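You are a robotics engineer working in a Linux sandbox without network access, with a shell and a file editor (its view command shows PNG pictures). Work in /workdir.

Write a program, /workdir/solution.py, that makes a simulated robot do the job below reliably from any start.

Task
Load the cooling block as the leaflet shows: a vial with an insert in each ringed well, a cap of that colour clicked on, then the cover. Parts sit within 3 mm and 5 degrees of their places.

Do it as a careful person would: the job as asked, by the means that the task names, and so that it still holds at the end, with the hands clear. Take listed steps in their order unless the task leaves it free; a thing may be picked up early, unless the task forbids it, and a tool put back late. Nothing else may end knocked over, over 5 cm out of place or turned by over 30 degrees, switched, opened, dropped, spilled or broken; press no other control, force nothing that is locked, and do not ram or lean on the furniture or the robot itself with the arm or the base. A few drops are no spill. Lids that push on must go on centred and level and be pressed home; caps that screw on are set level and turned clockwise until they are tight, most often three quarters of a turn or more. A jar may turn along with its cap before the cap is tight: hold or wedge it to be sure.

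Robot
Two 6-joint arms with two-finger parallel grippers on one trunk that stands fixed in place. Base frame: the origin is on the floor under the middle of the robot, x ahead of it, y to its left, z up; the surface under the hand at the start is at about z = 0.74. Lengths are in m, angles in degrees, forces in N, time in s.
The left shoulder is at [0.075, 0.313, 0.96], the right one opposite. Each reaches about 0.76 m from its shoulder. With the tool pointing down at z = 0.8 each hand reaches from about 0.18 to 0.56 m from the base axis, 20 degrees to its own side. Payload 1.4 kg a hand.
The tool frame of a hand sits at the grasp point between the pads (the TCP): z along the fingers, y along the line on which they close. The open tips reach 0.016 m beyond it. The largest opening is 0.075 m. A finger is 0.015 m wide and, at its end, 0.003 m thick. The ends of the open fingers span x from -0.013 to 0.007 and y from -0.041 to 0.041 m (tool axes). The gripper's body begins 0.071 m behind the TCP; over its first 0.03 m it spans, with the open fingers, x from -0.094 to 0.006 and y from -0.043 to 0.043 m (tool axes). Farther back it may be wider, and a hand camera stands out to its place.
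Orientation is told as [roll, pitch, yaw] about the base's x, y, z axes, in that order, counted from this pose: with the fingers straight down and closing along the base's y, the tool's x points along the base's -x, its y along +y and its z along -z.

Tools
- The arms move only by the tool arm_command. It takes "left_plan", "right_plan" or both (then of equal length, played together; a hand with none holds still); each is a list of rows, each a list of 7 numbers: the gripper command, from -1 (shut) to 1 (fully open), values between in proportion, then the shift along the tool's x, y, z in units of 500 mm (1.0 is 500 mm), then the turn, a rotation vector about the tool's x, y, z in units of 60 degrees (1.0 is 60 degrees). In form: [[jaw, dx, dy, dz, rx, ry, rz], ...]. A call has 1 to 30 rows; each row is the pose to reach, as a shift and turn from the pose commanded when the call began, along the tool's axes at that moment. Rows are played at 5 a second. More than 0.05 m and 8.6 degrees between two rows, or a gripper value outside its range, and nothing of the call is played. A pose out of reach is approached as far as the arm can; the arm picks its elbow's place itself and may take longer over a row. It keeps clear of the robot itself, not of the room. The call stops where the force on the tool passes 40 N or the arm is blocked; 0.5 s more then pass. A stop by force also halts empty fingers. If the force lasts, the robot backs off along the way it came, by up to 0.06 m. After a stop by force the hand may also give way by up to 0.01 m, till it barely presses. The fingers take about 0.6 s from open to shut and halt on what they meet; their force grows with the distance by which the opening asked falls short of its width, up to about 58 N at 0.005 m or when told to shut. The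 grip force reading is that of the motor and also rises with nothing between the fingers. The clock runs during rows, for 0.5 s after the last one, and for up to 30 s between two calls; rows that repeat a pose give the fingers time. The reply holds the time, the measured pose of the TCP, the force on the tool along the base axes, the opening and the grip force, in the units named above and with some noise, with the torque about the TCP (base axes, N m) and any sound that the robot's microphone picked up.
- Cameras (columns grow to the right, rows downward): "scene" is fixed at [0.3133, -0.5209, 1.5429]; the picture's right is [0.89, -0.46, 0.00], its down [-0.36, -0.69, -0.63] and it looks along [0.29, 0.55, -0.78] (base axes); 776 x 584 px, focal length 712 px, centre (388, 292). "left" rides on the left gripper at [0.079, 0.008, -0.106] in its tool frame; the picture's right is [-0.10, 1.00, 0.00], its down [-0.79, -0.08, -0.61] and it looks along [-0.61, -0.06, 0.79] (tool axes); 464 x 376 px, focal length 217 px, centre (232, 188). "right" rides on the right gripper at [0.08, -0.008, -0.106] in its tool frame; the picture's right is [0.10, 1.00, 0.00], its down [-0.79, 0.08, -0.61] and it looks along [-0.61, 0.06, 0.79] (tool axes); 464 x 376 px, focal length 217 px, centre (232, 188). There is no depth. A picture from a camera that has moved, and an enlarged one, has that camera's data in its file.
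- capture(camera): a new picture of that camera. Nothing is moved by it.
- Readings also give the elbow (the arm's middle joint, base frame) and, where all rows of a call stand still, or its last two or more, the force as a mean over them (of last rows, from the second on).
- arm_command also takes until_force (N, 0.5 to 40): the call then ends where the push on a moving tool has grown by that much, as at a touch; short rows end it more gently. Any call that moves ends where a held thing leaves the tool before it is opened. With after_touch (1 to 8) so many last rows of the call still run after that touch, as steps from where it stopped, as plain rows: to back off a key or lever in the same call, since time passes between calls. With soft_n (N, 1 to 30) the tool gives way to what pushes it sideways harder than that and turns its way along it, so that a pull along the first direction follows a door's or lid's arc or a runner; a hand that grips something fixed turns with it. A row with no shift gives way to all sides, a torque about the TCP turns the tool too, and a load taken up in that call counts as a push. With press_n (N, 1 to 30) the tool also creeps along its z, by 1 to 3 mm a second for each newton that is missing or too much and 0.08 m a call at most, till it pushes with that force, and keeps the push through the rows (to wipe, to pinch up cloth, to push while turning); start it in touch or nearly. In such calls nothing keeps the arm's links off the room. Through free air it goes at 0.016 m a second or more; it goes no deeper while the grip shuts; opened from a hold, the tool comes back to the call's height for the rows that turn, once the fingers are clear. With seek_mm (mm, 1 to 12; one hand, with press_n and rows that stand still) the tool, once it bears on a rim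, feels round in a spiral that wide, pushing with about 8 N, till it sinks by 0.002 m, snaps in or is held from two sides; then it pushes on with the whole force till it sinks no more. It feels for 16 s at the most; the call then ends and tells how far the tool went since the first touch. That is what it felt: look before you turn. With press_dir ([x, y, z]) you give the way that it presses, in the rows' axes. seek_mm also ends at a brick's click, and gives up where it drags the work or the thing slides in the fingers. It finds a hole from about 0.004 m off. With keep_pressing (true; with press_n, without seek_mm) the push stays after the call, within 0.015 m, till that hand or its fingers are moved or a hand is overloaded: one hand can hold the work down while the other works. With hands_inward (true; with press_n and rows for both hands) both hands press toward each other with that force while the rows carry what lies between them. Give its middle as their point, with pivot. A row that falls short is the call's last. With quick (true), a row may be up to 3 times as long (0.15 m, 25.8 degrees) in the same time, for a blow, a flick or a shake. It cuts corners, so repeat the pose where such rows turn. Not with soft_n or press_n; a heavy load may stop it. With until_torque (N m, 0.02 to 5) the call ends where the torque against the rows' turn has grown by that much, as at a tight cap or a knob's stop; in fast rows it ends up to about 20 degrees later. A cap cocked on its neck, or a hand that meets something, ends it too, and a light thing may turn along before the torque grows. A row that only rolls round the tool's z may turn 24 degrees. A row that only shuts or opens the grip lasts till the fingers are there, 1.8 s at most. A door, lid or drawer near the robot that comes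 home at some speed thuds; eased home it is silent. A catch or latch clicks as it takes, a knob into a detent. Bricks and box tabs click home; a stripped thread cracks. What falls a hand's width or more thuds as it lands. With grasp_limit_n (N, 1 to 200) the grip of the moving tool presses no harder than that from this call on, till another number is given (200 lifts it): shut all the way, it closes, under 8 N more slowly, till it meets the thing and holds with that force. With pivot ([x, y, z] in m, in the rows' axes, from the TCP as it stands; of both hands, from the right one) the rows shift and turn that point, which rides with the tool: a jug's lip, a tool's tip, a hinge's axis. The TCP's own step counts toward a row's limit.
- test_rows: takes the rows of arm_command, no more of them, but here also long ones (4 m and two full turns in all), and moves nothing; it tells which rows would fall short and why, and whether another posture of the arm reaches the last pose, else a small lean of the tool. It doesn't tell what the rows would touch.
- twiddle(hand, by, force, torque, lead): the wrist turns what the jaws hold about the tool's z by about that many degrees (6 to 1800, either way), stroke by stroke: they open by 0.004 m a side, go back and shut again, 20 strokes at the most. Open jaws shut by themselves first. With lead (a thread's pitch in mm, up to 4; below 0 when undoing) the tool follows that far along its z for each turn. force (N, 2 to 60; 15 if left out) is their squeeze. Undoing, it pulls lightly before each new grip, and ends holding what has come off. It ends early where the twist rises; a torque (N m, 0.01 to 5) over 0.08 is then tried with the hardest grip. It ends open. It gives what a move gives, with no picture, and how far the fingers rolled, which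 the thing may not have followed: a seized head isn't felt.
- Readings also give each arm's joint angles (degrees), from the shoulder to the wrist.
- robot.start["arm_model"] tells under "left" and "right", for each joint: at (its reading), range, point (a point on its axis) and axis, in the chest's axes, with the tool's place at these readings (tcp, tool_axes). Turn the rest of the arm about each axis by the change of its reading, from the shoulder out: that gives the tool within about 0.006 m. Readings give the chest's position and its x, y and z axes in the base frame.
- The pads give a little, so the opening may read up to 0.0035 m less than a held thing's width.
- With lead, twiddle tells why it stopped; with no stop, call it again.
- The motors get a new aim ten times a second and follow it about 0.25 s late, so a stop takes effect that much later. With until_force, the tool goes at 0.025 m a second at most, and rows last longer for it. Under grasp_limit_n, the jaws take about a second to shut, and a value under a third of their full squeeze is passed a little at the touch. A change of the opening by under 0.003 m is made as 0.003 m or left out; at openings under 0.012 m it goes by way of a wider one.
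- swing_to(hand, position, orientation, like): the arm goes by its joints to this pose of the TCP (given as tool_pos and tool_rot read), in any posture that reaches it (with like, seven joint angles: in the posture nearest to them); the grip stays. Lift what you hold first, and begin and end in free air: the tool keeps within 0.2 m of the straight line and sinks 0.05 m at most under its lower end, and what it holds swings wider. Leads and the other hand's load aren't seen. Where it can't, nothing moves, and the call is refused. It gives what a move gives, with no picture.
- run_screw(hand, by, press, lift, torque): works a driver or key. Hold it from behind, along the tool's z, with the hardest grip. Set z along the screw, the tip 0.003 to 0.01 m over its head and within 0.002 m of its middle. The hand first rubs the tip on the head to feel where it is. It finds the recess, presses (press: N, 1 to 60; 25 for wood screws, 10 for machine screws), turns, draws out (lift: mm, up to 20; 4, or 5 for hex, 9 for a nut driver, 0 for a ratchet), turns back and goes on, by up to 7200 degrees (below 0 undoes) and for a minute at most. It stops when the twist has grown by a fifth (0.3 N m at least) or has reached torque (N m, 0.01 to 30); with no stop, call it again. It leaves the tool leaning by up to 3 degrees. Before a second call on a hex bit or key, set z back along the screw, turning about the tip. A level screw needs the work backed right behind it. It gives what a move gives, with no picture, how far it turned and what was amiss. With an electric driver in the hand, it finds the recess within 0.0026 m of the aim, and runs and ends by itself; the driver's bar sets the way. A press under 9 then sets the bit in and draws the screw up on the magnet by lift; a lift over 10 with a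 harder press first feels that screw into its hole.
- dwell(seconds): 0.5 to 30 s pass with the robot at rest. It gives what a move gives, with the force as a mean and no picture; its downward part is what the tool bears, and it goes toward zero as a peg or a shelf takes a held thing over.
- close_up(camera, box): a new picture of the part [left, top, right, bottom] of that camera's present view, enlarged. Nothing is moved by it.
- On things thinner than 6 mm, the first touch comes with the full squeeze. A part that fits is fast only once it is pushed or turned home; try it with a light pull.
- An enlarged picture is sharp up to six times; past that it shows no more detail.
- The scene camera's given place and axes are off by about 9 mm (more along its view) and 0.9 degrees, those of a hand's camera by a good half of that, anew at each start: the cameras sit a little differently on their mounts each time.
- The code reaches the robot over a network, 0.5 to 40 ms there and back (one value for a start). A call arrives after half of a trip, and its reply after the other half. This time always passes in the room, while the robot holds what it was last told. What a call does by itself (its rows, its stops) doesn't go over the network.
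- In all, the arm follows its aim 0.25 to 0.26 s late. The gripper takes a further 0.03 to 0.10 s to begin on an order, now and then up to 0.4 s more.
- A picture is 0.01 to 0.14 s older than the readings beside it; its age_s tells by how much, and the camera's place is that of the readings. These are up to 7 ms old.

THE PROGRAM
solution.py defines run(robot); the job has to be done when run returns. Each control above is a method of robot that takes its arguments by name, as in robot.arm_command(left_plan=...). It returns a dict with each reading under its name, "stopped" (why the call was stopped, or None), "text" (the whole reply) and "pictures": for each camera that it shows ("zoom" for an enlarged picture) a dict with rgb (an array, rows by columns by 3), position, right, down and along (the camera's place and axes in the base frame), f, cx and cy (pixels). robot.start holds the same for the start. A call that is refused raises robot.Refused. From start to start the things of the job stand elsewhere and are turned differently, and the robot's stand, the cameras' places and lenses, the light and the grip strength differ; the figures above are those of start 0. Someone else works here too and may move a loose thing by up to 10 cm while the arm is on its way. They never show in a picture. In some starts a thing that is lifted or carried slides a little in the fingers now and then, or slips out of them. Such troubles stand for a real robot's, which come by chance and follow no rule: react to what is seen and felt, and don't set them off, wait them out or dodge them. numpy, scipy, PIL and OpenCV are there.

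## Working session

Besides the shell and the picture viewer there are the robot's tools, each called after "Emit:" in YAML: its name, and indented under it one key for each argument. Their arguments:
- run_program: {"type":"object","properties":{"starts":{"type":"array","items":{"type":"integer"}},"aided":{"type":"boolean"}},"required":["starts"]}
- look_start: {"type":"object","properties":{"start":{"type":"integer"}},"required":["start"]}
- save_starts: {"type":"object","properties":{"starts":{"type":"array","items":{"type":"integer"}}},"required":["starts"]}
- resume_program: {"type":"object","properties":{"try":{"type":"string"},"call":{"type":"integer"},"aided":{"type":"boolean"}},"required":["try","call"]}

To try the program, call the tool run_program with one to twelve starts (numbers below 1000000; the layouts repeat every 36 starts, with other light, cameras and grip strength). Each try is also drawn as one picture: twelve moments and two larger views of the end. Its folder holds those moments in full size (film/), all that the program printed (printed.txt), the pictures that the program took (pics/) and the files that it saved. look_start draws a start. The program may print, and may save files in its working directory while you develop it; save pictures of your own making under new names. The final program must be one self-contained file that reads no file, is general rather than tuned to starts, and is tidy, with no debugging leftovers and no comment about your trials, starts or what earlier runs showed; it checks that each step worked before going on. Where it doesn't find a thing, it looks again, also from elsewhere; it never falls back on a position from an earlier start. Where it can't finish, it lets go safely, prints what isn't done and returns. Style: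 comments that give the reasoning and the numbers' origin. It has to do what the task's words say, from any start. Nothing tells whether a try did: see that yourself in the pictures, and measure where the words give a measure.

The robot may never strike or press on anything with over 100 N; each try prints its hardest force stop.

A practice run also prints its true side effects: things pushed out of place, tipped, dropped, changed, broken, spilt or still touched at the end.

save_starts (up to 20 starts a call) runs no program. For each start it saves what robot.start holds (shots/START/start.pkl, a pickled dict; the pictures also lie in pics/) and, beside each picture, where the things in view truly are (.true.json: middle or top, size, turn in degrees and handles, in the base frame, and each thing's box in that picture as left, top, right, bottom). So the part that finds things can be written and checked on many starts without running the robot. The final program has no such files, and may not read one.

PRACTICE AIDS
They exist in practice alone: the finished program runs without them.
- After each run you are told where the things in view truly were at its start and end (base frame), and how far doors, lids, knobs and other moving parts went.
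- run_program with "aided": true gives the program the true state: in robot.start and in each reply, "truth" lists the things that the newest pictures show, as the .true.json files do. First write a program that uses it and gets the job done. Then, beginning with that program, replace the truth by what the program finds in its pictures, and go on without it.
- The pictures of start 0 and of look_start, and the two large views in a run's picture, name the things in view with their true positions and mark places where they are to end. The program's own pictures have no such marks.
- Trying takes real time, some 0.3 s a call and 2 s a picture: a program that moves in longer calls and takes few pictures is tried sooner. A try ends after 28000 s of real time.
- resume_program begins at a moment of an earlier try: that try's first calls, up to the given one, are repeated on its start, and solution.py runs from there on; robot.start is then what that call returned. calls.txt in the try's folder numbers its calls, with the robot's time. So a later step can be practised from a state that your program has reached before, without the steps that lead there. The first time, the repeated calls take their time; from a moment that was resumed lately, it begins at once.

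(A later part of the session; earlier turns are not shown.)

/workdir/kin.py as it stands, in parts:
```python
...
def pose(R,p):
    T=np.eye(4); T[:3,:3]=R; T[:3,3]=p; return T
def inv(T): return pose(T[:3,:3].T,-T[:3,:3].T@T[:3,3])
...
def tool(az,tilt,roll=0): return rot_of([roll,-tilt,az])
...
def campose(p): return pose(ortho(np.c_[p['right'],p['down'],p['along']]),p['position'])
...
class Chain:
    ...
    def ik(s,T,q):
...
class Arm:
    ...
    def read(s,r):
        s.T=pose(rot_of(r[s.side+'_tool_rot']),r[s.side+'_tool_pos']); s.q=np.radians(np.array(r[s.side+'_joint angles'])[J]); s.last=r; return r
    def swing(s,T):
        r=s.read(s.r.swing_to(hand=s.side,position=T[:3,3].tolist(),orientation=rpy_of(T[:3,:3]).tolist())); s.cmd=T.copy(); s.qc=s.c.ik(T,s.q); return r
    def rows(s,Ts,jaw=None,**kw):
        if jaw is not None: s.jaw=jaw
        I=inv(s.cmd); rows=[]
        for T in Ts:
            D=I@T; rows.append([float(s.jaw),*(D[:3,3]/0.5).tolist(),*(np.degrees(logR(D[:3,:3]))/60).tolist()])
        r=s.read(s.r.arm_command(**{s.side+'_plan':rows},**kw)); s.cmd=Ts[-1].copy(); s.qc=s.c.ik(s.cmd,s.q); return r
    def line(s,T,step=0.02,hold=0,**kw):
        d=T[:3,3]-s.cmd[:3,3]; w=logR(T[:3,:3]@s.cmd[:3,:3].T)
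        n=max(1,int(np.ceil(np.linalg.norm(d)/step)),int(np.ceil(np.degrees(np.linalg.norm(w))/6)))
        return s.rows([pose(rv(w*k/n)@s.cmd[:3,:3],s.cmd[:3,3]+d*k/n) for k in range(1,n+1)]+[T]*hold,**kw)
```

Emit:
run_program:
  starts: [7,8]
  aided: true

```text
start 7: the program crashed; ended at 77 s after 80 calls; force stops 0; side effects: none; picture: runs/005_start7/film.png
truly, at the start (base frame, m): amber vial middle [0.576, 0.188, 0.77], turned -96.0 degrees; vial insert middle [0.532, 0.193, 0.768], turned -96.0 degrees; amber vial middle [0.571, 0.144, 0.77], turned -96.0 degrees; vial insert middle [0.528, 0.148, 0.768], turned -96.0 degrees; amber vial middle [0.567, 0.099, 0.77], turned -96.0 degrees; vial insert middle [0.523, 0.103, 0.768], turned -96.0 degrees; clear block cover middle [0.487, -0.236, 0.783], turned 173.0 degrees; red snap cap middle [0.483, 0.107, 0.752], turned -96.0 degrees; yellow snap cap middle [0.492, 0.197, 0.752], turned -96.0 degrees; green snap cap middle [0.488, 0.152, 0.752], turned -96.0 degrees; vial cooling block middle [0.54, -0.06, 0.753], turned -90.0 degrees; cover board middle [0.533, -0.247, 0.744], turned -104.0 degrees; vial board middle [0.536, 0.147, 0.752], turned -96.0 degrees
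truly, at the end (base frame, m): amber vial middle [0.576, 0.188, 0.77], turned -96.0 degrees; vial insert middle [0.532, 0.193, 0.768], turned -96.0 degrees; amber vial middle [0.571, 0.144, 0.77], turned -96.0 degrees; vial insert middle [0.528, 0.148, 0.768], turned -96.0 degrees; amber vial middle [0.567, 0.099, 0.77], turned -96.0 degrees; vial insert middle [0.523, 0.103, 0.768], turned -96.0 degrees; clear block cover middle [0.487, -0.236, 0.783], turned 173.0 degrees; red snap cap middle [0.483, 0.107, 0.752], turned -96.0 degrees; yellow snap cap middle [0.492, 0.197, 0.752], turned -96.0 degrees; green snap cap middle [0.488, 0.152, 0.752], turned -96.0 degrees; vial cooling block middle [0.54, -0.06, 0.753], turned -90.0 degrees; cover board middle [0.533, -0.247, 0.744], turned -104.0 degrees; vial board middle [0.536, 0.147, 0.752], turned -96.0 degrees; vial set leaflet middle [0.781, -0.163, 0.873], turned -107.0 degrees; yellow duster middle [0.658, 0.346, 0.757], its own corners [[0.551, 0.416, 0.741], [0.555, 0.313, 0.741], [0.747, 0.337, 0.741], [0.698, 0.455, 0.741]], 33% lying open
Traceback (most recent call last):
  File "solution.py", line 28, in run
    T=pose(tool(-30*sg,25),B+[-0.01,0,0.05]); a.line(T); qc=a.qc.copy()
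                                                            ^^^^^^^^^
AttributeError: 'NoneType' object has no attribute 'copy'

start 8: the program ran to its end; ended at 382 s after 594 calls; force stops 0; side effects: none; picture: runs/005_start8/film.png
truly, at the start (base frame, m): amber vial middle [0.523, 0.247, 0.77], turned -81.0 degrees; vial insert middle [0.48, 0.241, 0.768], turned -81.0 degrees; amber vial middle [0.53, 0.203, 0.77], turned -81.0 degrees; vial insert middle [0.487, 0.196, 0.768], turned -81.0 degrees; amber vial middle [0.537, 0.159, 0.77], turned -81.0 degrees; vial insert middle [0.494, 0.152, 0.768], turned -81.0 degrees; clear block cover middle [0.5, -0.166, 0.782], turned -95.0 degrees; red snap cap middle [0.454, 0.145, 0.752], turned -81.0 degrees; yellow snap cap middle [0.44, 0.234, 0.752], turned -81.0 degrees; green snap cap middle [0.447, 0.19, 0.752], turned -81.0 degrees; vial cooling block middle [0.49, -0.01, 0.753], turned -90.0 degrees; cover board middle [0.474, -0.212, 0.744], turned -97.0 degrees; vial board middle [0.495, 0.197, 0.752], turned -81.0 degrees
truly, at the end (base frame, m): amber vial middle [0.523, 0.247, 0.77], turned -81.0 degrees; vial insert middle [0.48, 0.241, 0.768], turned -81.0 degrees; amber vial middle [0.53, 0.203, 0.77], turned -81.0 degrees; vial insert middle [0.487, 0.196, 0.768], turned -81.0 degrees; amber vial middle [0.537, 0.159, 0.77], turned -81.0 degrees; vial insert middle [0.494, 0.152, 0.768], turned -81.0 degrees; clear block cover middle [0.5, -0.166, 0.782], turned -95.0 degrees; red snap cap middle [0.454, 0.145, 0.752], turned -81.0 degrees; yellow snap cap middle [0.44, 0.234, 0.752], turned -81.0 degrees; green snap cap middle [0.447, 0.19, 0.752], turned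 -81.0 degrees; vial cooling block middle [0.49, -0.01, 0.753], turned -90.0 degrees; cover board middle [0.474, -0.212, 0.744], turned -97.0 degrees; vial board middle [0.495, 0.197, 0.752], turned -81.0 degrees; vial set leaflet middle [0.76, -0.004, 0.873], turned -96.0 degrees; yellow duster middle [0.608, 0.396, 0.757], its own corners [[0.501, 0.466, 0.741], [0.505, 0.363, 0.741], [0.697, 0.387, 0.741], [0.648, 0.505, 0.741]], 33% lying open
```

```bash
cd /workdir; cat > an1.py <<'E'
import pickle
from kin import *
np.set_printoptions(precision=2,suppress=True,linewidth=200)
start,log=pickle.load(open('runs/005_start8/log.pkl','rb'))
for side in ['left']:
    c=Chain(start,side); M=inv(c.T0)@campose(start['pictures'][side])
    for e in log:
        if e['side']!=side: continue
        qr=np.radians(np.array(e['r'][side+'_joint angles'])[J])
        T=campose(e['pic'])@inv(M); q=c.ik(T,qr); qc=c.ik(e['cmd'],qr)
        if e['kind']=='pose':
            print('q',np.degrees(q).round(0),'q-qr',np.degrees(q-qr),'q-qc',np.degrees(q-qc),'dp',1000*(T-e['cmd'])[:3,3])
        else:
            j=e['j']
            if e['d']==0.4 and (not 'lastj' in dir() or lastj!=j): q0=qc.copy(); q0[j]-=np.radians(.4); print('\njoint',j,end=': ')
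            lastj=j
            print(f"{e['d']}>{np.degrees(q-q0)[j]:.2f}",end=' ')
E
python3 an1.py
```

```text
q [33. 46. 64. 60. 78. -3.] q-qr [-0.01 -0.13  0.15 -0.05 -0.01  0.08] q-qc [ 0.49 -0.68  0.87 -0.59 -0.05 -0.1 ] dp [-2.9  -2.92  1.4 ]
q [31. 49. 74. 29. 90. -2.] q-qr [-0.02 -0.05  0.09 -0.09 -0.08 -0.02] q-qc [-0.07 -0.33 -0.12  0.14 -0.33 -0.31] dp [ 0.74 -0.57  3.41]
q [ 38.  58.  48.  71.  95. -18.] q-qr [-0.   -0.2   0.42 -0.2  -0.06 -0.01] q-qc [-0.14 -0.61  1.   -0.61 -0.18  0.17] dp [-0.27  0.83  0.45]
q [34. 41. 79. 41. 88. 29.] q-qr [ 0.06  0.03  0.06  0.05  0.02 -0.  ] q-qc [ 0.14  0.39 -0.08  0.12  0.11 -0.15] dp [-1.18 -0.1  -2.91]
q [ 42.  41.  85.  26. 111.  19.] q-qr [ 0.08  0.01  0.03  0.01 -0.05 -0.02] q-qc [-0.1  -0.33 -0.74  0.89 -0.31  0.4 ] dp [ 0.95 -1.2   5.32]
q [ 41.  45.  79.  44. 120.  56.] q-qr [ 0.03 -0.04  0.08 -0.07 -0.   -0.08] q-qc [ 0.23 -0.2  -0.18  0.13 -0.23 -0.11] dp [-0.75 -2.66  2.17]
q [ 43.  32.  92.  29. 114.  42.] q-qr [ 0.03 -0.01  0.04 -0.04 -0.02 -0.02] q-qc [-0.03  0.37 -0.38  0.39  0.35  0.36] dp [ 0.76  0.79 -1.14]
q [ 39.  33.  90.  23. 103.  18.] q-qr [-0.03  0.03  0.1   0.   -0.02 -0.  ] q-qc [ 0.03 -0.09  0.04  0.26  0.04  0.1 ] dp [-0.97  0.49  0.04]
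q [ 38.  51.  58.  52.  88. -26.] q-qr [-0.04 -0.16  0.27 -0.09 -0.03 -0.02] q-qc [ 0.02 -0.71  0.99 -0.69  0.14  0.35] dp [-0.48  0.29  1.58]
q [ 22.  46.  68.  45.  57. -39.] q-qr [-0.04 -0.1   0.14 -0.02 -0.12 -0.04] q-qc [-0.03  0.04  0.32  0.07 -0.09  0.01] dp [-1.69  0.74 -1.96]
q [ 42.  61.  49.  53. 124.  51.] q-qr [ 0.03 -0.06  0.13 -0.09 -0.02 -0.08] q-qc [-0.09 -0.32  0.3  -0.27 -0.41 -0.43] dp [ 0.09 -0.27  1.22]
q [ 34.  40.  80.  28.  75. -14.] q-qr [ 0.01 -0.02  0.07 -0.02 -0.01  0.06] q-qc [ 0.34  0.15  0.43 -0.32  0.38  0.62] dp [-2.54 -1.22 -3.48]
q [ 42.  45.  80.  44. 116.  61.] q-qr [-0.02  0.02 -0.1   0.03 -0.01 -0.06] q-qc [-0.26 -0.41  0.68 -0.74 -0.34 -0.54] dp [0.66 1.15 0.2 ]
q [39. 40. 89. 31. 98. -7.] q-qr [ 0.01 -0.11  0.16 -0.08 -0.09  0.05] q-qc [ 0.1   0.22  0.23 -0.11  0.06  0.35] dp [-1.7   0.2  -2.71]
q [ 32.  44.  72.  45.  78. -19.] q-qr [ 0.04 -0.04  0.11 -0.07 -0.09 -0.02] q-qc [ 0.42 -0.88  1.43 -0.91  0.45  0.77] dp [-3.34 -1.24  0.62]
q [ 33.  55.  59.  54.  83. -32.] q-qr [-0.01 -0.09  0.23 -0.07 -0.03  0.05] q-qc [ 0.04 -0.5   0.57 -0.22 -0.15  0.64] dp [-1.5  -0.46  1.62]
q [35. 43. 77. 24. 91. 17.] q-qr [-0.03 -0.08  0.    0.07 -0.02  0.02] q-qc [-0.07  0.65 -0.27  0.16 -0.41 -0.33] dp [-0.51  0.02 -4.61]
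q [36. 60. 42. 62. 97. 58.] q-qr [-0.    0.01  0.09 -0.    0.03 -0.  ] q-qc [-0.04 -0.5   0.57 -0.14  0.02 -0.13] dp [-0.42  0.98  1.69]
q [ 45.  63.  42.  69.  96. -19.] q-qr [-0.01 -0.17  0.4  -0.09 -0.08  0.02] q-qc [-0.17  0.83 -0.65  0.37 -0.27  0.58] dp [-0.39  0.73 -4.32]
q [ 45.  40.  81.  27. 110.  20.] q-qr [ 0.03 -0.04  0.09 -0.1  -0.06  0.01] q-qc [-0.16  0.61 -0.12  0.06 -0.4  -0.33] dp [-0.09  0.87 -4.97]
q [ 28.  42.  77.  32.  79. -26.] q-qr [ 0.01 -0.09  0.13  0.03 -0.04  0.03] q-qc [ 0.27 -0.87  1.23 -0.71  0.08  0.28] dp [-3.07 -1.1   1.61]
q [ 43.  47.  71.  31. 108.  26.] q-qr [-0.02 -0.05  0.12 -0.06  0.02  0.02] q-qc [-0.08 -0.58  0.92 -0.73 -0.25 -0.06] dp [-0.42  0.5   0.97]
q [ 34.  45.  75.  42.  74. -32.] q-qr [ 0.02 -0.06  0.17 -0.02 -0.12 -0.01] q-qc [ 0.06 -0.32  0.06  0.09  0.12  0.39] dp [-0.34 -0.23  2.21]
q [ 44.  42.  74.  44. 106.  13.] q-qr [ 0.02 -0.12  0.18 -0.12 -0.02  0.07] q-qc [-0.14 -0.69  0.55 -0.18 -0.18 -0.33] dp [-0.08  1.37  2.92]
q [ 33.  49.  71.  40.  92. -23.] q-qr [ 0.01 -0.06  0.19 -0.04 -0.12  0.02] q-qc [-0.06 -0.68  0.95 -0.63 -0.06  0.06] dp [-0.62  0.76  1.5 ]
q [ 35.  54.  49.  57. 102.  48.] q-qr [-0.02 -0.02  0.    0.05  0.04  0.02] q-qc [-0.19  0.02 -0.45  0.39 -0.25 -0.28] dp [0.75 0.96 1.87]

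joint 0: 0.4>0.20 0.8>0.48 1.2>1.04 1.6>1.42 2.0>1.86 1.6>1.66 1.2>1.44 0.8>0.99 0.4>0.75 0>0.19 -0.4>-0.21 -0.8>-0.67 -1.2>-0.94 -1.6>-1.38 -1.2>-1.08 -0.8>-0.90 -0.4>-0.51 0>-0.17 
joint 1: 0.4>0.10 0.8>0.49 1.2>0.56 1.6>0.72 2.0>1.30 1.6>1.44 1.2>1.46 0.8>1.29 0.4>0.81 0>0.33 -0.4>0.24 -0.8>-0.40 -1.2>-0.77 -1.6>-1.31 -1.2>-1.36 -0.8>-1.32 -0.4>-0.90 0>-0.49 
joint 2: 0.4>0.29 0.8>0.63 1.2>1.52 1.6>1.46 2.0>1.68 1.6>1.23 1.2>1.29 0.8>0.60 0.4>0.12 0>0.17 -0.4>-0.12 -0.8>-0.40 -1.2>-1.04 -1.6>-1.76 -1.2>-1.30 -0.8>-0.55 -0.4>-0.47 0>-0.58 
joint 3: 0.4>0.37 0.8>1.22 1.2>1.39 1.6>1.66 2.0>2.07 1.6>1.95 1.2>1.67 0.8>0.55 0.4>0.75 0>0.40 -0.4>0.00 -0.8>-0.83 -1.2>-0.53 -1.6>-1.68 -1.2>-1.71 -0.8>-0.92 -0.4>-0.73 0>0.63 
joint 4: 0.4>0.32 0.8>0.31 1.2>0.97 1.6>1.42 2.0>1.86 1.6>1.82 1.2>1.34 0.8>0.72 0.4>0.77 0>0.22 -0.4>-0.38 -0.8>-0.41 -1.2>-0.89 -1.6>-1.56 -1.2>-1.53 -0.8>-0.86 -0.4>-0.82 0>-0.31 
joint 5: 0.4>0.22 0.8>0.51 1.2>0.97 1.6>1.25 2.0>1.80 1.6>1.80 1.2>1.34 0.8>0.97 0.4>0.60 0>0.18 -0.4>-0.09 -0.8>-0.40 -1.2>-0.74 -1.6>-1.42 -1.2>-1.38 -0.8>-1.00 -0.4>-0.78 0>-0.14 
```

```bash
cd /workdir; cat > an2.py <<'E'
import pickle
from kin import *
np.set_printoptions(precision=2,suppress=True,linewidth=200)
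start,log=pickle.load(open('runs/005_start8/log.pkl','rb'))
for side in ['left']:
    c=Chain(start,side); M=inv(c.T0)@campose(start['pictures'][side])
    for e in log:
        if e['side']!=side or e['kind']=='pose' or e['j'] not in (1,3,5): continue
        qr=np.radians(np.array(e['r'][side+'_joint angles'])[J])
        T=campose(e['pic'])@inv(M); q=c.ik(T,qr); qc=c.ik(e['cmd'],qr)
        print(e['j'],e['d'],'q-qc',np.degrees(q-qc),'dp',1000*(T-e['cmd'])[:3,3],e['r']['clock'],e['r'][side+'_contact_force'])
E
python3 an2.py
```

```text
1 0.4 q-qc [ 0.01 -0.3   0.71 -0.3   0.09  0.06] dp [-1.44  1.27 -0.73] 105.8 [-1.8, 2.2, 0.0]
1 0.8 q-qc [-0.01 -0.31 -0.05  0.26  0.01  0.05] dp [0.05 0.07 2.65] 106.8 [-0.4, -0.1, -0.2]
1 1.2 q-qc [-0.06 -0.64  0.43 -0.1   0.    0.02] dp [0.06 0.6  3.45] 107.8 [-0.1, 1.3, 0.1]
1 1.6 q-qc [ 0.01 -0.88  0.66 -0.36  0.01  0.05] dp [ 0.06 -0.12  4.55] 108.8 [-0.1, 0.1, 1.2]
1 2.0 q-qc [-0.03 -0.7   0.68 -0.41  0.02  0.05] dp [0.01 0.35 3.04] 109.7 [-0.4, 1.0, 0.2]
1 1.6 q-qc [-0.   -0.16  0.21 -0.05  0.02  0.02] dp [-0.36  0.34  0.42] 110.7 [-0.7, -0.4, -0.7]
1 1.2 q-qc [ 0.01  0.26 -0.83  0.88  0.02  0.05] dp [ 0.15 -0.23  1.09] 111.7 [-0.9, 0.8, 0.2]
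1 0.8 q-qc [ 0.09  0.49 -0.43  0.32  0.04  0.09] dp [-0.63 -0.48 -2.41] 112.8 [7.1, -3.7, -1.5]
1 0.4 q-qc [-0.02  0.41  0.02  0.15 -0.04  0.04] dp [-1.37  1.11 -3.79] 113.8 [1.6, -1.2, -0.5]
1 0 q-qc [-0.    0.33  0.21 -0.01 -0.03  0.02] dp [-1.62  1.08 -4.  ] 114.8 [3.2, -2.7, 0.1]
1 -0.4 q-qc [-0.03  0.64 -0.09  0.4  -0.04  0.03] dp [-2.1   1.73 -5.53] 115.8 [-0.5, -0.5, -0.6]
1 -0.8 q-qc [ 0.06  0.4  -0.06  0.31  0.03  0.06] dp [-1.88  0.73 -3.53] 116.8 [5.5, -3.4, -1.0]
1 -1.2 q-qc [-0.03  0.43 -0.16  0.81 -0.08  0.03] dp [-2.78  2.08 -3.81] 117.7 [0.9, 0.2, -0.9]
1 -1.6 q-qc [ 0.03  0.29 -0.15  0.44  0.03  0.03] dp [-1.51  0.81 -2.3 ] 118.7 [1.1, -0.7, -0.4]
1 -1.2 q-qc [-0.06 -0.16  0.07  0.48 -0.    0.02] dp [-1.28  1.58  0.51] 119.7 [0.4, 0.3, -0.1]
1 -0.8 q-qc [-0.12 -0.52 -0.05  0.34 -0.01  0.02] dp [0.73 0.77 4.5 ] 120.7 [3.1, -3.2, 0.4]
1 -0.4 q-qc [-0.06 -0.5   0.08  0.23 -0.01  0.04] dp [0.17 0.49 3.69] 121.7 [-1.1, 0.9, 0.5]
1 0 q-qc [-0.09 -0.49 -0.05  0.36 -0.03  0.02] dp [0.4  0.57 4.15] 122.6 [-0.7, 1.9, -0.9]
3 0.4 q-qc [-0.02  0.03 -0.08 -0.03  0.06  0.05] dp [ 0.51 -0.05  0.14] 141.3 [2.0, -1.5, 0.1]
3 0.8 q-qc [-0.02  0.06 -0.15  0.42  0.04  0.04] dp [-0.7   0.87 -0.18] 142.3 [1.2, -1.1, -0.1]
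3 1.2 q-qc [0.11 0.12 0.32 0.19 0.12 0.1 ] dp [-2.74  1.11 -2.88] 143.3 [-5.8, 5.2, -0.6]
3 1.6 q-qc [ 0.05 -0.03  0.49  0.06  0.09  0.06] dp [-2.47  1.54 -2.28] 144.3 [0.4, -0.3, -0.9]
3 2.0 q-qc [0.01 0.01 0.39 0.07 0.08 0.06] dp [-1.93  1.54 -2.09] 145.3 [0.0, 1.1, 0.2]
3 1.6 q-qc [ 0.02 -0.01  0.25  0.35  0.1   0.03] dp [-2.21  1.72 -1.51] 146.3 [-0.7, 0.5, -1.1]
3 1.2 q-qc [ 0.06 -0.02  0.27  0.47  0.12  0.07] dp [-2.89  1.83 -1.67] 147.3 [-0.4, 1.4, -0.6]
3 0.8 q-qc [-0.09 -0.09  0.59 -0.25 -0.06  0.03] dp [-1.27  1.67 -2.03] 148.2 [0.9, -0.9, -0.2]
3 0.4 q-qc [-0.07 -0.03  0.13  0.35 -0.04  0.05] dp [-1.4   1.65 -0.83] 149.2 [-1.5, 0.7, -0.4]
3 0 q-qc [-0.07 -0.   -0.06  0.4  -0.01  0.05] dp [-0.74  1.22 -0.1 ] 150.2 [-1.1, 0.3, 0.3]
3 -0.4 q-qc [ 0.01 -0.01 -0.28  0.4   0.02  0.08] dp [-0.13 -0.05  1.15] 151.2 [1.0, -0.6, 0.6]
3 -0.8 q-qc [ 0.01  0.03 -0.11 -0.03  0.01  0.08] dp [ 0.48 -0.48  0.39] 152.2 [0.5, -0.1, 0.2]
3 -1.2 q-qc [-0.12  0.07 -0.64  0.67 -0.04  0.07] dp [1.01 0.43 2.01] 153.1 [-2.1, 1.0, -0.1]
3 -1.6 q-qc [-0.04  0.05  0.21 -0.08 -0.06  0.04] dp [-0.67  0.72 -1.51] 154.1 [-4.4, 2.2, -0.3]
3 -1.2 q-qc [ 0.02 -0.05  0.48 -0.51 -0.01  0.09] dp [-0.44  0.04 -1.5 ] 155.1 [2.6, -1.9, -0.5]
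3 -0.8 q-qc [ 0.04  0.01  0.36 -0.12  0.14  0.07] dp [-1.24  0.88 -1.85] 156.1 [-1.1, 1.4, 0.3]
3 -0.4 q-qc [-0.01 -0.    0.35 -0.33  0.1   0.06] dp [-0.25  0.64 -1.46] 157.0 [-1.4, 0.5, -0.8]
3 0 q-qc [-0.05  0.03 -0.26  0.63  0.06  0.03] dp [-0.64  1.23  0.48] 158.0 [-1.6, 1.0, 0.2]
5 0.4 q-qc [-0.09 -0.01  0.25 -0.2  -0.32 -0.18] dp [-0.38  0.36 -1.  ] 176.6 [-0.1, -0.1, -0.1]
5 0.8 q-qc [-0.03 -0.02  0.23 -0.18 -0.29 -0.29] dp [-0.63 -0.   -0.88] 177.6 [-0.2, -0.1, -0.9]
5 1.2 q-qc [-0.   -0.01  0.2  -0.12 -0.29 -0.23] dp [-0.89 -0.13 -0.85] 178.6 [0.6, -0.2, -1.2]
5 1.6 q-qc [ 0.03 -0.02  0.05  0.07 -0.3  -0.35] dp [-0.99 -0.39 -0.2 ] 179.5 [-0.1, 0.5, -0.4]
5 2.0 q-qc [ 0.02 -0.03  0.08  0.09 -0.28 -0.2 ] dp [-1.1  -0.2  -0.25] 180.5 [-1.7, 0.3, 0.7]
5 1.6 q-qc [-0.05  0.   -0.01  0.16 -0.27  0.2 ] dp [-0.78 -0.03 -0.18] 181.5 [0.6, 0.4, -0.4]
5 1.2 q-qc [-0.05 -0.01  0.14 -0.19 -0.28  0.14] dp [-0.2  -0.39 -0.45] 182.5 [2.4, -0.8, 0.3]
5 0.8 q-qc [-0.07 -0.03  0.05 -0.   -0.11  0.17] dp [-0.01  0.26 -0.01] 183.4 [1.6, -0.6, -0.4]
5 0.4 q-qc [-0.07 -0.06  0.16 -0.04 -0.16  0.2 ] dp [-0.46  0.31 -0.32] 184.4 [2.3, -0.3, 0.1]
5 0 q-qc [ 0.02 -0.02  0.67 -0.01 -0.16  0.18] dp [-3.36  1.5  -3.33] 185.4 [-6.0, 3.6, 0.1]
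5 -0.4 q-qc [ 0.04 -0.1   0.08  0.28 -0.06  0.31] dp [-1.5   0.2   0.14] 186.4 [3.6, -1.5, -0.8]
5 -0.8 q-qc [ 0.05 -0.06  0.07  0.19 -0.08  0.4 ] dp [-1.39 -0.2  -0.06] 187.4 [-0.2, 0.3, -0.1]
5 -1.2 q-qc [ 0.   -0.07  0.05  0.12 -0.07  0.46] dp [-0.77 -0.13  0.24] 188.3 [0.6, -1.7, 1.0]
5 -1.6 q-qc [-0.01  0.05 -0.38  0.67 -0.09  0.18] dp [-0.82  0.19  0.89] 189.3 [-2.2, 1.8, 0.3]
5 -1.2 q-qc [ 0.02  0.02 -0.36  0.66 -0.1  -0.18] dp [-0.84  0.24  1.03] 190.3 [-0.3, 1.7, 0.5]
5 -0.8 q-qc [-0.04 -0.02 -0.08  0.1  -0.13 -0.2 ] dp [0.14 0.05 0.52] 191.3 [1.7, -1.0, 0.6]
5 -0.4 q-qc [ 0.05 -0.08  0.04  0.13 -0.01 -0.38] dp [-0.57  0.17  0.36] 192.3 [1.1, -0.5, 0.2]
5 0 q-qc [ 0.12 -0.05  0.02  0.13  0.07 -0.14] dp [-0.9  -0.34  0.18] 193.2 [-0.2, 0.6, 0.0]
```

```bash
cd /workdir; cat > solution.py <<'E'
import sys,pickle,time; sys.path.insert(0,'/workdir')
from kin import *
np.set_printoptions(precision=2,suppress=True,linewidth=200)
def run(robot):
    out=open('out.txt','w')
    a=Arm(robot,'left'); o=Arm(robot,'right'); o.swing(pose(tool(0,0),[0.3,-0.35,0.95]))
    def show(n,r):
        a.read(r); q=a.c.ik(a.T,a.q)
        print(n,r['clock'],'dp',1000*(a.T-a.cmd)[:3,3],'dq',np.degrees(a.q-a.qc).round(1),r['left_contact_force'],file=out)
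    T=pose(tool(-30,25),[0.48,-0.01,0.83])
    show('swing',a.swing(T))
    for k in range(3): show('dwell',robot.dwell(seconds=0.5))
    for k in range(8):
        show('still1',a.rows([T]))
        if k%2: show('dwell',robot.dwell(seconds=0.5))
    for k in range(4):
        show('still10',a.rows([T]*10)); show('dwell',robot.dwell(seconds=0.5))
    for k in range(4): show('swing',a.swing(T))
    for k in range(6):
        T=T.copy(); T[2,3]-=0.001
        show('down1',a.rows([T]));  show('dwell',robot.dwell(seconds=0.5))
    for k in range(6):
        T=T.copy(); T[2,3]-=0.001
        show('down1 until',a.rows([T],until_force=20))
    for k in range(6):
        T=T.copy(); T[0,3]-=0.001
        show('swing x',a.swing(T))
    out.close()
E
```

```text
(no output)
```

Emit:
run_program:
  starts: [8]

```text
start 8: the program ran to its end; ended at 53 s after 53 calls; force stops 0; side effects: none; picture: runs/006_start8/film.png
truly, at the start (base frame, m): amber vial middle [0.523, 0.247, 0.77], turned -81.0 degrees; vial insert middle [0.48, 0.241, 0.768], turned -81.0 degrees; amber vial middle [0.53, 0.203, 0.77], turned -81.0 degrees; vial insert middle [0.487, 0.196, 0.768], turned -81.0 degrees; amber vial middle [0.537, 0.159, 0.77], turned -81.0 degrees; vial insert middle [0.494, 0.152, 0.768], turned -81.0 degrees; clear block cover middle [0.5, -0.166, 0.782], turned -95.0 degrees; red snap cap middle [0.454, 0.145, 0.752], turned -81.0 degrees; yellow snap cap middle [0.44, 0.234, 0.752], turned -81.0 degrees; green snap cap middle [0.447, 0.19, 0.752], turned -81.0 degrees; vial cooling block middle [0.49, -0.01, 0.753], turned -90.0 degrees; cover board middle [0.474, -0.212, 0.744], turned -97.0 degrees; vial board middle [0.495, 0.197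, 0.752], turned -81.0 degrees
truly, at the end (base frame, m): amber vial middle [0.523, 0.247, 0.77], turned -81.0 degrees; vial insert middle [0.48, 0.241, 0.768], turned -81.0 degrees; amber vial middle [0.53, 0.203, 0.77], turned -81.0 degrees; vial insert middle [0.487, 0.196, 0.768], turned -81.0 degrees; amber vial middle [0.537, 0.159, 0.77], turned -81.0 degrees; vial insert middle [0.494, 0.152, 0.768], turned -81.0 degrees; clear block cover middle [0.5, -0.166, 0.782], turned -95.0 degrees; red snap cap middle [0.454, 0.145, 0.752], turned -81.0 degrees; yellow snap cap middle [0.44, 0.234, 0.752], turned -81.0 degrees; green snap cap middle [0.447, 0.19, 0.752], turned -81.0 degrees; vial cooling block middle [0.49, -0.01, 0.753], turned -90.0 degrees; cover board middle [0.474, -0.212, 0.744], turned -97.0 degrees; vial board middle [0.495, 0.197, 0.752], turned -81.0 degrees; vial set leaflet middle [0.76, -0.004, 0.873], turned -96.0 degrees; yellow duster middle [0.608, 0.396, 0.757], its own corners [[0.501, 0.466, 0.741], [0.505, 0.363, 0.741], [0.697, 0.387, 0.741], [0.648, 0.505, 0.741]], 33% lying open
```

```bash
cd /workdir; cat $(ls -d runs/*start8 | tail -1)/out.txt
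```

```text
swing 3.0 dp [-3.5 -4.7  2.2] dq [ 0.6 -0.4  0.2 -0.1 -0.3 -0.1] [-4.6, 2.3, 0.1]
dwell 4.1 dp [-1.4 -3.1  2.3] dq [ 0.3 -0.2 -0.2  0.2 -0.3 -0.1] [-2.2, 1.7, 0.0]
dwell 5.1 dp [-1.4 -3.1  2.4] dq [ 0.3 -0.2 -0.2  0.2 -0.3 -0.1] [-2.1, 1.3, 0.7]
dwell 6.1 dp [-1.3 -3.   2.4] dq [ 0.3 -0.2 -0.2  0.2 -0.3 -0.1] [-2.1, 1.8, 0.2]
still1 6.9 dp [-1.2 -3.   2.4] dq [ 0.3 -0.2 -0.2  0.2 -0.3 -0.1] [-1.1, 1.0, -0.2]
still1 7.6 dp [-1.2 -3.   2.4] dq [ 0.3 -0.2 -0.2  0.2 -0.3 -0.1] [-2.4, 1.3, -1.0]
dwell 8.6 dp [-1.1 -2.9  2.4] dq [ 0.3 -0.2 -0.2  0.2 -0.3 -0.1] [-2.5, 0.1, -0.5]
still1 9.4 dp [-1.1 -2.9  2.4] dq [ 0.3 -0.2 -0.3  0.2 -0.3 -0.1] [-1.9, 0.7, -0.1]
still1 10.1 dp [-1.  -2.9  2.4] dq [ 0.3 -0.2 -0.3  0.2 -0.3 -0.1] [-2.1, 0.6, 0.1]
dwell 11.2 dp [-1.  -2.8  2.4] dq [ 0.3 -0.2 -0.3  0.2 -0.3 -0.1] [-1.1, 1.2, -1.1]
still1 11.9 dp [-0.9 -2.8  2.4] dq [ 0.3 -0.2 -0.3  0.2 -0.3 -0.1] [-1.8, 1.4, -0.3]
still1 12.6 dp [-0.9 -2.8  2.4] dq [ 0.3 -0.2 -0.3  0.2 -0.3 -0.1] [-1.2, 0.3, 0.2]
dwell 13.7 dp [-0.9 -2.8  2.1] dq [ 0.2 -0.2 -0.3  0.2 -0.3 -0.1] [-1.5, 0.8, 0.4]
still1 14.4 dp [-0.9 -2.8  2.1] dq [ 0.2 -0.2 -0.3  0.2 -0.3 -0.1] [-0.6, 1.1, 0.0]
still1 15.1 dp [-0.9 -2.8  2.1] dq [ 0.2 -0.2 -0.3  0.2 -0.3 -0.1] [-1.4, 0.6, 0.8]
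dwell 16.2 dp [-0.8 -2.7  2.1] dq [ 0.2 -0.2 -0.3  0.2 -0.3 -0.1] [-1.5, 0.6, -0.1]
still10 18.7 dp [-0.7 -2.6  2.1] dq [ 0.2 -0.1 -0.3  0.2 -0.3 -0.1] [-1.7, 1.2, -0.2]
dwell 19.7 dp [-0.6 -2.6  2.1] dq [ 0.2 -0.1 -0.3  0.2 -0.3 -0.1] [-1.8, 1.2, 0.0]
still10 22.3 dp [-0.5 -2.5  2.1] dq [ 0.2 -0.1 -0.3  0.2 -0.3 -0.1] [-1.9, 0.0, -0.3]
dwell 23.3 dp [-0.5 -2.5  2.1] dq [ 0.2 -0.1 -0.3  0.2 -0.3 -0.1] [-2.1, 0.0, 0.5]
still10 25.9 dp [-0.4 -2.4  2.2] dq [ 0.2 -0.1 -0.3  0.2 -0.3 -0.1] [-1.2, 0.5, -0.9]
dwell 26.9 dp [-0.4 -2.4  2.2] dq [ 0.2 -0.1 -0.3  0.2 -0.3 -0.1] [-1.2, 2.1, 0.1]
still10 29.4 dp [-0.4 -2.2  2.3] dq [ 0.2 -0.1 -0.4  0.2 -0.3 -0.1] [-1.2, 0.8, 0.6]
dwell 30.4 dp [-0.3 -2.2  2.3] dq [ 0.2 -0.1 -0.4  0.2 -0.3 -0.1] [-1.2, 1.1, 0.4]
swing 31.2 dp [-0.3 -2.2  2.2] dq [ 0.2 -0.1 -0.4  0.2 -0.3 -0.1] [-0.8, 0.2, -0.8]
swing 31.9 dp [-0.3 -2.2  2.2] dq [ 0.2 -0.1 -0.4  0.2 -0.3 -0.1] [-1.7, -0.4, 0.5]
swing 32.7 dp [-0.3 -2.1  2.2] dq [ 0.1 -0.1 -0.4  0.2 -0.3 -0.1] [-1.8, 0.8, 0.2]
swing 33.4 dp [-0.2 -2.1  2.2] dq [ 0.1 -0.1 -0.4  0.2 -0.3 -0.1] [-0.6, 0.0, -0.2]
down1 34.1 dp [-0.2 -2.1  3.2] dq [ 0.1 -0.1 -0.5  0.4 -0.3 -0.1] [-1.6, 0.8, 0.6]
dwell 35.2 dp [-0.2 -2.1  3.2] dq [ 0.1 -0.1 -0.5  0.4 -0.3 -0.1] [-1.1, 0.7, 0.6]
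down1 35.9 dp [-0.2 -1.9  3.8] dq [ 0.1 -0.2 -0.5  0.6 -0.3 -0.1] [2.1, -0.9, 1.0]
dwell 37.0 dp [-0.2 -2.   3.8] dq [ 0.1 -0.2 -0.5  0.6 -0.3 -0.1] [-0.5, 0.6, 1.3]
down1 37.7 dp [-0.2 -1.6  3.4] dq [ 0.1 -0.2 -0.5  0.5 -0.3 -0.1] [-5.4, 3.6, -0.4]
dwell 38.7 dp [-0.3 -1.9  3.6] dq [ 0.1 -0.2 -0.5  0.5 -0.3 -0.1] [-0.5, 0.8, 0.5]
down1 39.5 dp [-0.4 -1.6  3. ] dq [ 0.1 -0.1 -0.5  0.6 -0.3 -0.1] [-0.4, -0.1, 0.1]
dwell 40.5 dp [-0.5 -1.7  2.8] dq [ 0.1 -0.1 -0.6  0.6 -0.3 -0.1] [-1.4, 1.0, 0.1]
down1 41.2 dp [-1.3 -2.8  3.1] dq [ 0.3 -0.  -0.6  0.7 -0.3  0. ] [3.7, -2.9, -0.5]
dwell 42.3 dp [-0.6 -1.5  2.7] dq [ 0.1 -0.  -0.7  0.8 -0.3 -0.1] [-0.6, 0.2, 0.8]
down1 43.0 dp [-0.2 -1.1  3.5] dq [ 0.1 -0.  -0.8  0.9 -0.3 -0.1] [-0.9, 0.1, 0.6]
dwell 44.0 dp [-0.2 -1.2  3.5] dq [ 0.1 -0.  -0.8  0.9 -0.3 -0.1] [-0.9, -0.1, 0.2]
down1 until 44.8 dp [ 0.1 -1.5  3.8] dq [ 0.1 -0.1 -0.9  0.9 -0.3 -0.1] [-1.3, 0.7, -0.3]
down1 until 45.5 dp [ 1.2 -1.3  4.7] dq [-0.  -0.2 -0.8  0.7 -0.3 -0.1] [0.2, -0.7, -0.2]
down1 until 46.2 dp [-0.1 -2.8  4.7] dq [ 0.2 -0.1 -0.8  0.8 -0.3  0. ] [-1.6, 1.6, -1.1]
down1 until 47.0 dp [ 0.8 -1.8  4.3] dq [-0.  -0.1 -0.9  0.8 -0.3 -0.1] [1.6, -0.9, 1.0]
down1 until 47.7 dp [ 0.8 -1.8  4.3] dq [ 0.1  0.  -1.   0.9 -0.3 -0.1] [-1.0, -0.6, 0.4]
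down1 until 48.5 dp [ 0.3 -0.8  2.7] dq [-0.  -0.1 -0.5  0.5 -0.3 -0.1] [-5.5, 4.6, -0.3]
swing x 49.2 dp [-0.5 -0.7  1. ] dq [ 0.   0.  -0.4  0.4 -0.3 -0.1] [2.1, -0.5, 0.9]
swing x 50.0 dp [ 0.4 -0.6  0.8] dq [-0.1  0.2 -0.7  0.6 -0.3 -0.2] [0.3, -0.4, -0.4]
swing x 50.7 dp [ 0.1 -0.4 -1.1] dq [-0.   0.4 -0.7  0.6 -0.4 -0.2] [1.4, -0.9, 0.2]
swing x 51.4 dp [-1.2  0.2 -3.1] dq [-0.   0.5 -0.4  0.5 -0.4 -0.1] [-3.3, 2.7, 0.2]
swing x 52.2 dp [-0.2  0.2 -2.8] dq [-0.1  0.7 -0.7  0.7 -0.4 -0.1] [1.9, -1.0, 0.4]
swing x 52.9 dp [ 0.3  0.9 -2.8] dq [-0.2  0.6 -0.6  0.5 -0.5 -0.2] [5.6, -4.8, -1.5]
```

```bash
cd /workdir; cat > solution.py <<'E'
import sys,pickle,time; sys.path.insert(0,'/workdir')
from kin import *
np.set_printoptions(precision=2,suppress=True,linewidth=200)
def run(robot):
    out=open('out.txt','w')
    a=Arm(robot,'left'); o=Arm(robot,'right'); o.swing(pose(tool(0,0),[0.3,-0.35,0.95]))
    M=inv(a.c.T0)@campose(robot.start['pictures']['left'])
    def show(n,r):
        a.read(r); q=a.c.ik(a.T,a.q)
        print(n,r['clock'],'dp',1000*(a.T-a.cmd)[:3,3],'dq',np.degrees(a.q-a.qc).round(1),r['left_contact_force'],file=out)
    def trace(n):
        for k in range(n):
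            r=robot.close_up(camera='left',box=[200,150,260,200]); T=campose(r['pictures']['zoom'])@inv(M)
            print('    ',r.get('clock'),'dp',1000*(T-a.cmd)[:3,3],'dq',np.degrees(a.c.ik(T,a.q)-a.qc),file=out); time.sleep(0.06)
    T=pose(tool(-30,25),[0.48,-0.01,0.83])
    show('swing',a.swing(T)); trace(8)
    for k in range(4):
        T=T.copy(); T[2,3]-=0.002
        show('down2',a.rows([T])); trace(7)
    for k in range(6):
        T=T.copy(); T[2,3]-=0.00001
        show('tiny',a.rows([T])); show('dwell',robot.dwell(seconds=0.5))
    for k in range(6):
        T=T.copy(); T[2,3]-=0.0002
        show('0.2',a.rows([T])); show('dwell',robot.dwell(seconds=0.5))
    for k in range(6):
        T=T.copy(); T[2,3]+=0.03; a.line(T,step=0.01); T=T.copy(); T[2,3]-=0.03
        show('updown',a.line(T,step=0.01,hold=4)); show('dwell',robot.dwell(seconds=0.5))
    for k in range(6):
        T=T.copy(); T[2,3]+=0.03; a.line(T,step=0.01); T=T.copy(); T[2,3]-=0.03
        show('updown slow',a.line(T,step=0.0012,hold=4))
    print(robot.capture(camera='left')['text'],file=out)
    out.close()
E
```

```text
(no output)
```

Emit:
run_program:
  starts: [8]

```text
start 8: the program ran to its end; ended at 105 s after 97 calls; force stops 0; side effects: none; picture: runs/007_start8/film.png
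truly, at the start (base frame, m): amber vial middle [0.523, 0.247, 0.77], turned -81.0 degrees; vial insert middle [0.48, 0.241, 0.768], turned -81.0 degrees; amber vial middle [0.53, 0.203, 0.77], turned -81.0 degrees; vial insert middle [0.487, 0.196, 0.768], turned -81.0 degrees; amber vial middle [0.537, 0.159, 0.77], turned -81.0 degrees; vial insert middle [0.494, 0.152, 0.768], turned -81.0 degrees; clear block cover middle [0.5, -0.166, 0.782], turned -95.0 degrees; red snap cap middle [0.454, 0.145, 0.752], turned -81.0 degrees; yellow snap cap middle [0.44, 0.234, 0.752], turned -81.0 degrees; green snap cap middle [0.447, 0.19, 0.752], turned -81.0 degrees; vial cooling block middle [0.49, -0.01, 0.753], turned -90.0 degrees; cover board middle [0.474, -0.212, 0.744], turned -97.0 degrees; vial board middle [0.495, 0.197, 0.752], turned -81.0 degrees
truly, at the end (base frame, m): amber vial middle [0.523, 0.247, 0.77], turned -81.0 degrees; vial insert middle [0.48, 0.241, 0.768], turned -81.0 degrees; amber vial middle [0.53, 0.203, 0.77], turned -81.0 degrees; vial insert middle [0.487, 0.196, 0.768], turned -81.0 degrees; amber vial middle [0.537, 0.159, 0.77], turned -81.0 degrees; vial insert middle [0.494, 0.152, 0.768], turned -81.0 degrees; clear block cover middle [0.5, -0.166, 0.782], turned -95.0 degrees; red snap cap middle [0.454, 0.145, 0.752], turned -81.0 degrees; yellow snap cap middle [0.44, 0.234, 0.752], turned -81.0 degrees; green snap cap middle [0.447, 0.19, 0.752], turned -81.0 degrees; vial cooling block middle [0.49, -0.01, 0.753], turned -90.0 degrees; cover board middle [0.474, -0.212, 0.744], turned -97.0 degrees; vial board middle [0.495, 0.197, 0.752], turned -81.0 degrees; vial set leaflet middle [0.76, -0.004, 0.873], turned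 -96.0 degrees; yellow duster middle [0.608, 0.396, 0.757], its own corners [[0.501, 0.466, 0.741], [0.505, 0.363, 0.741], [0.697, 0.387, 0.741], [0.648, 0.505, 0.741]], 33% lying open
```

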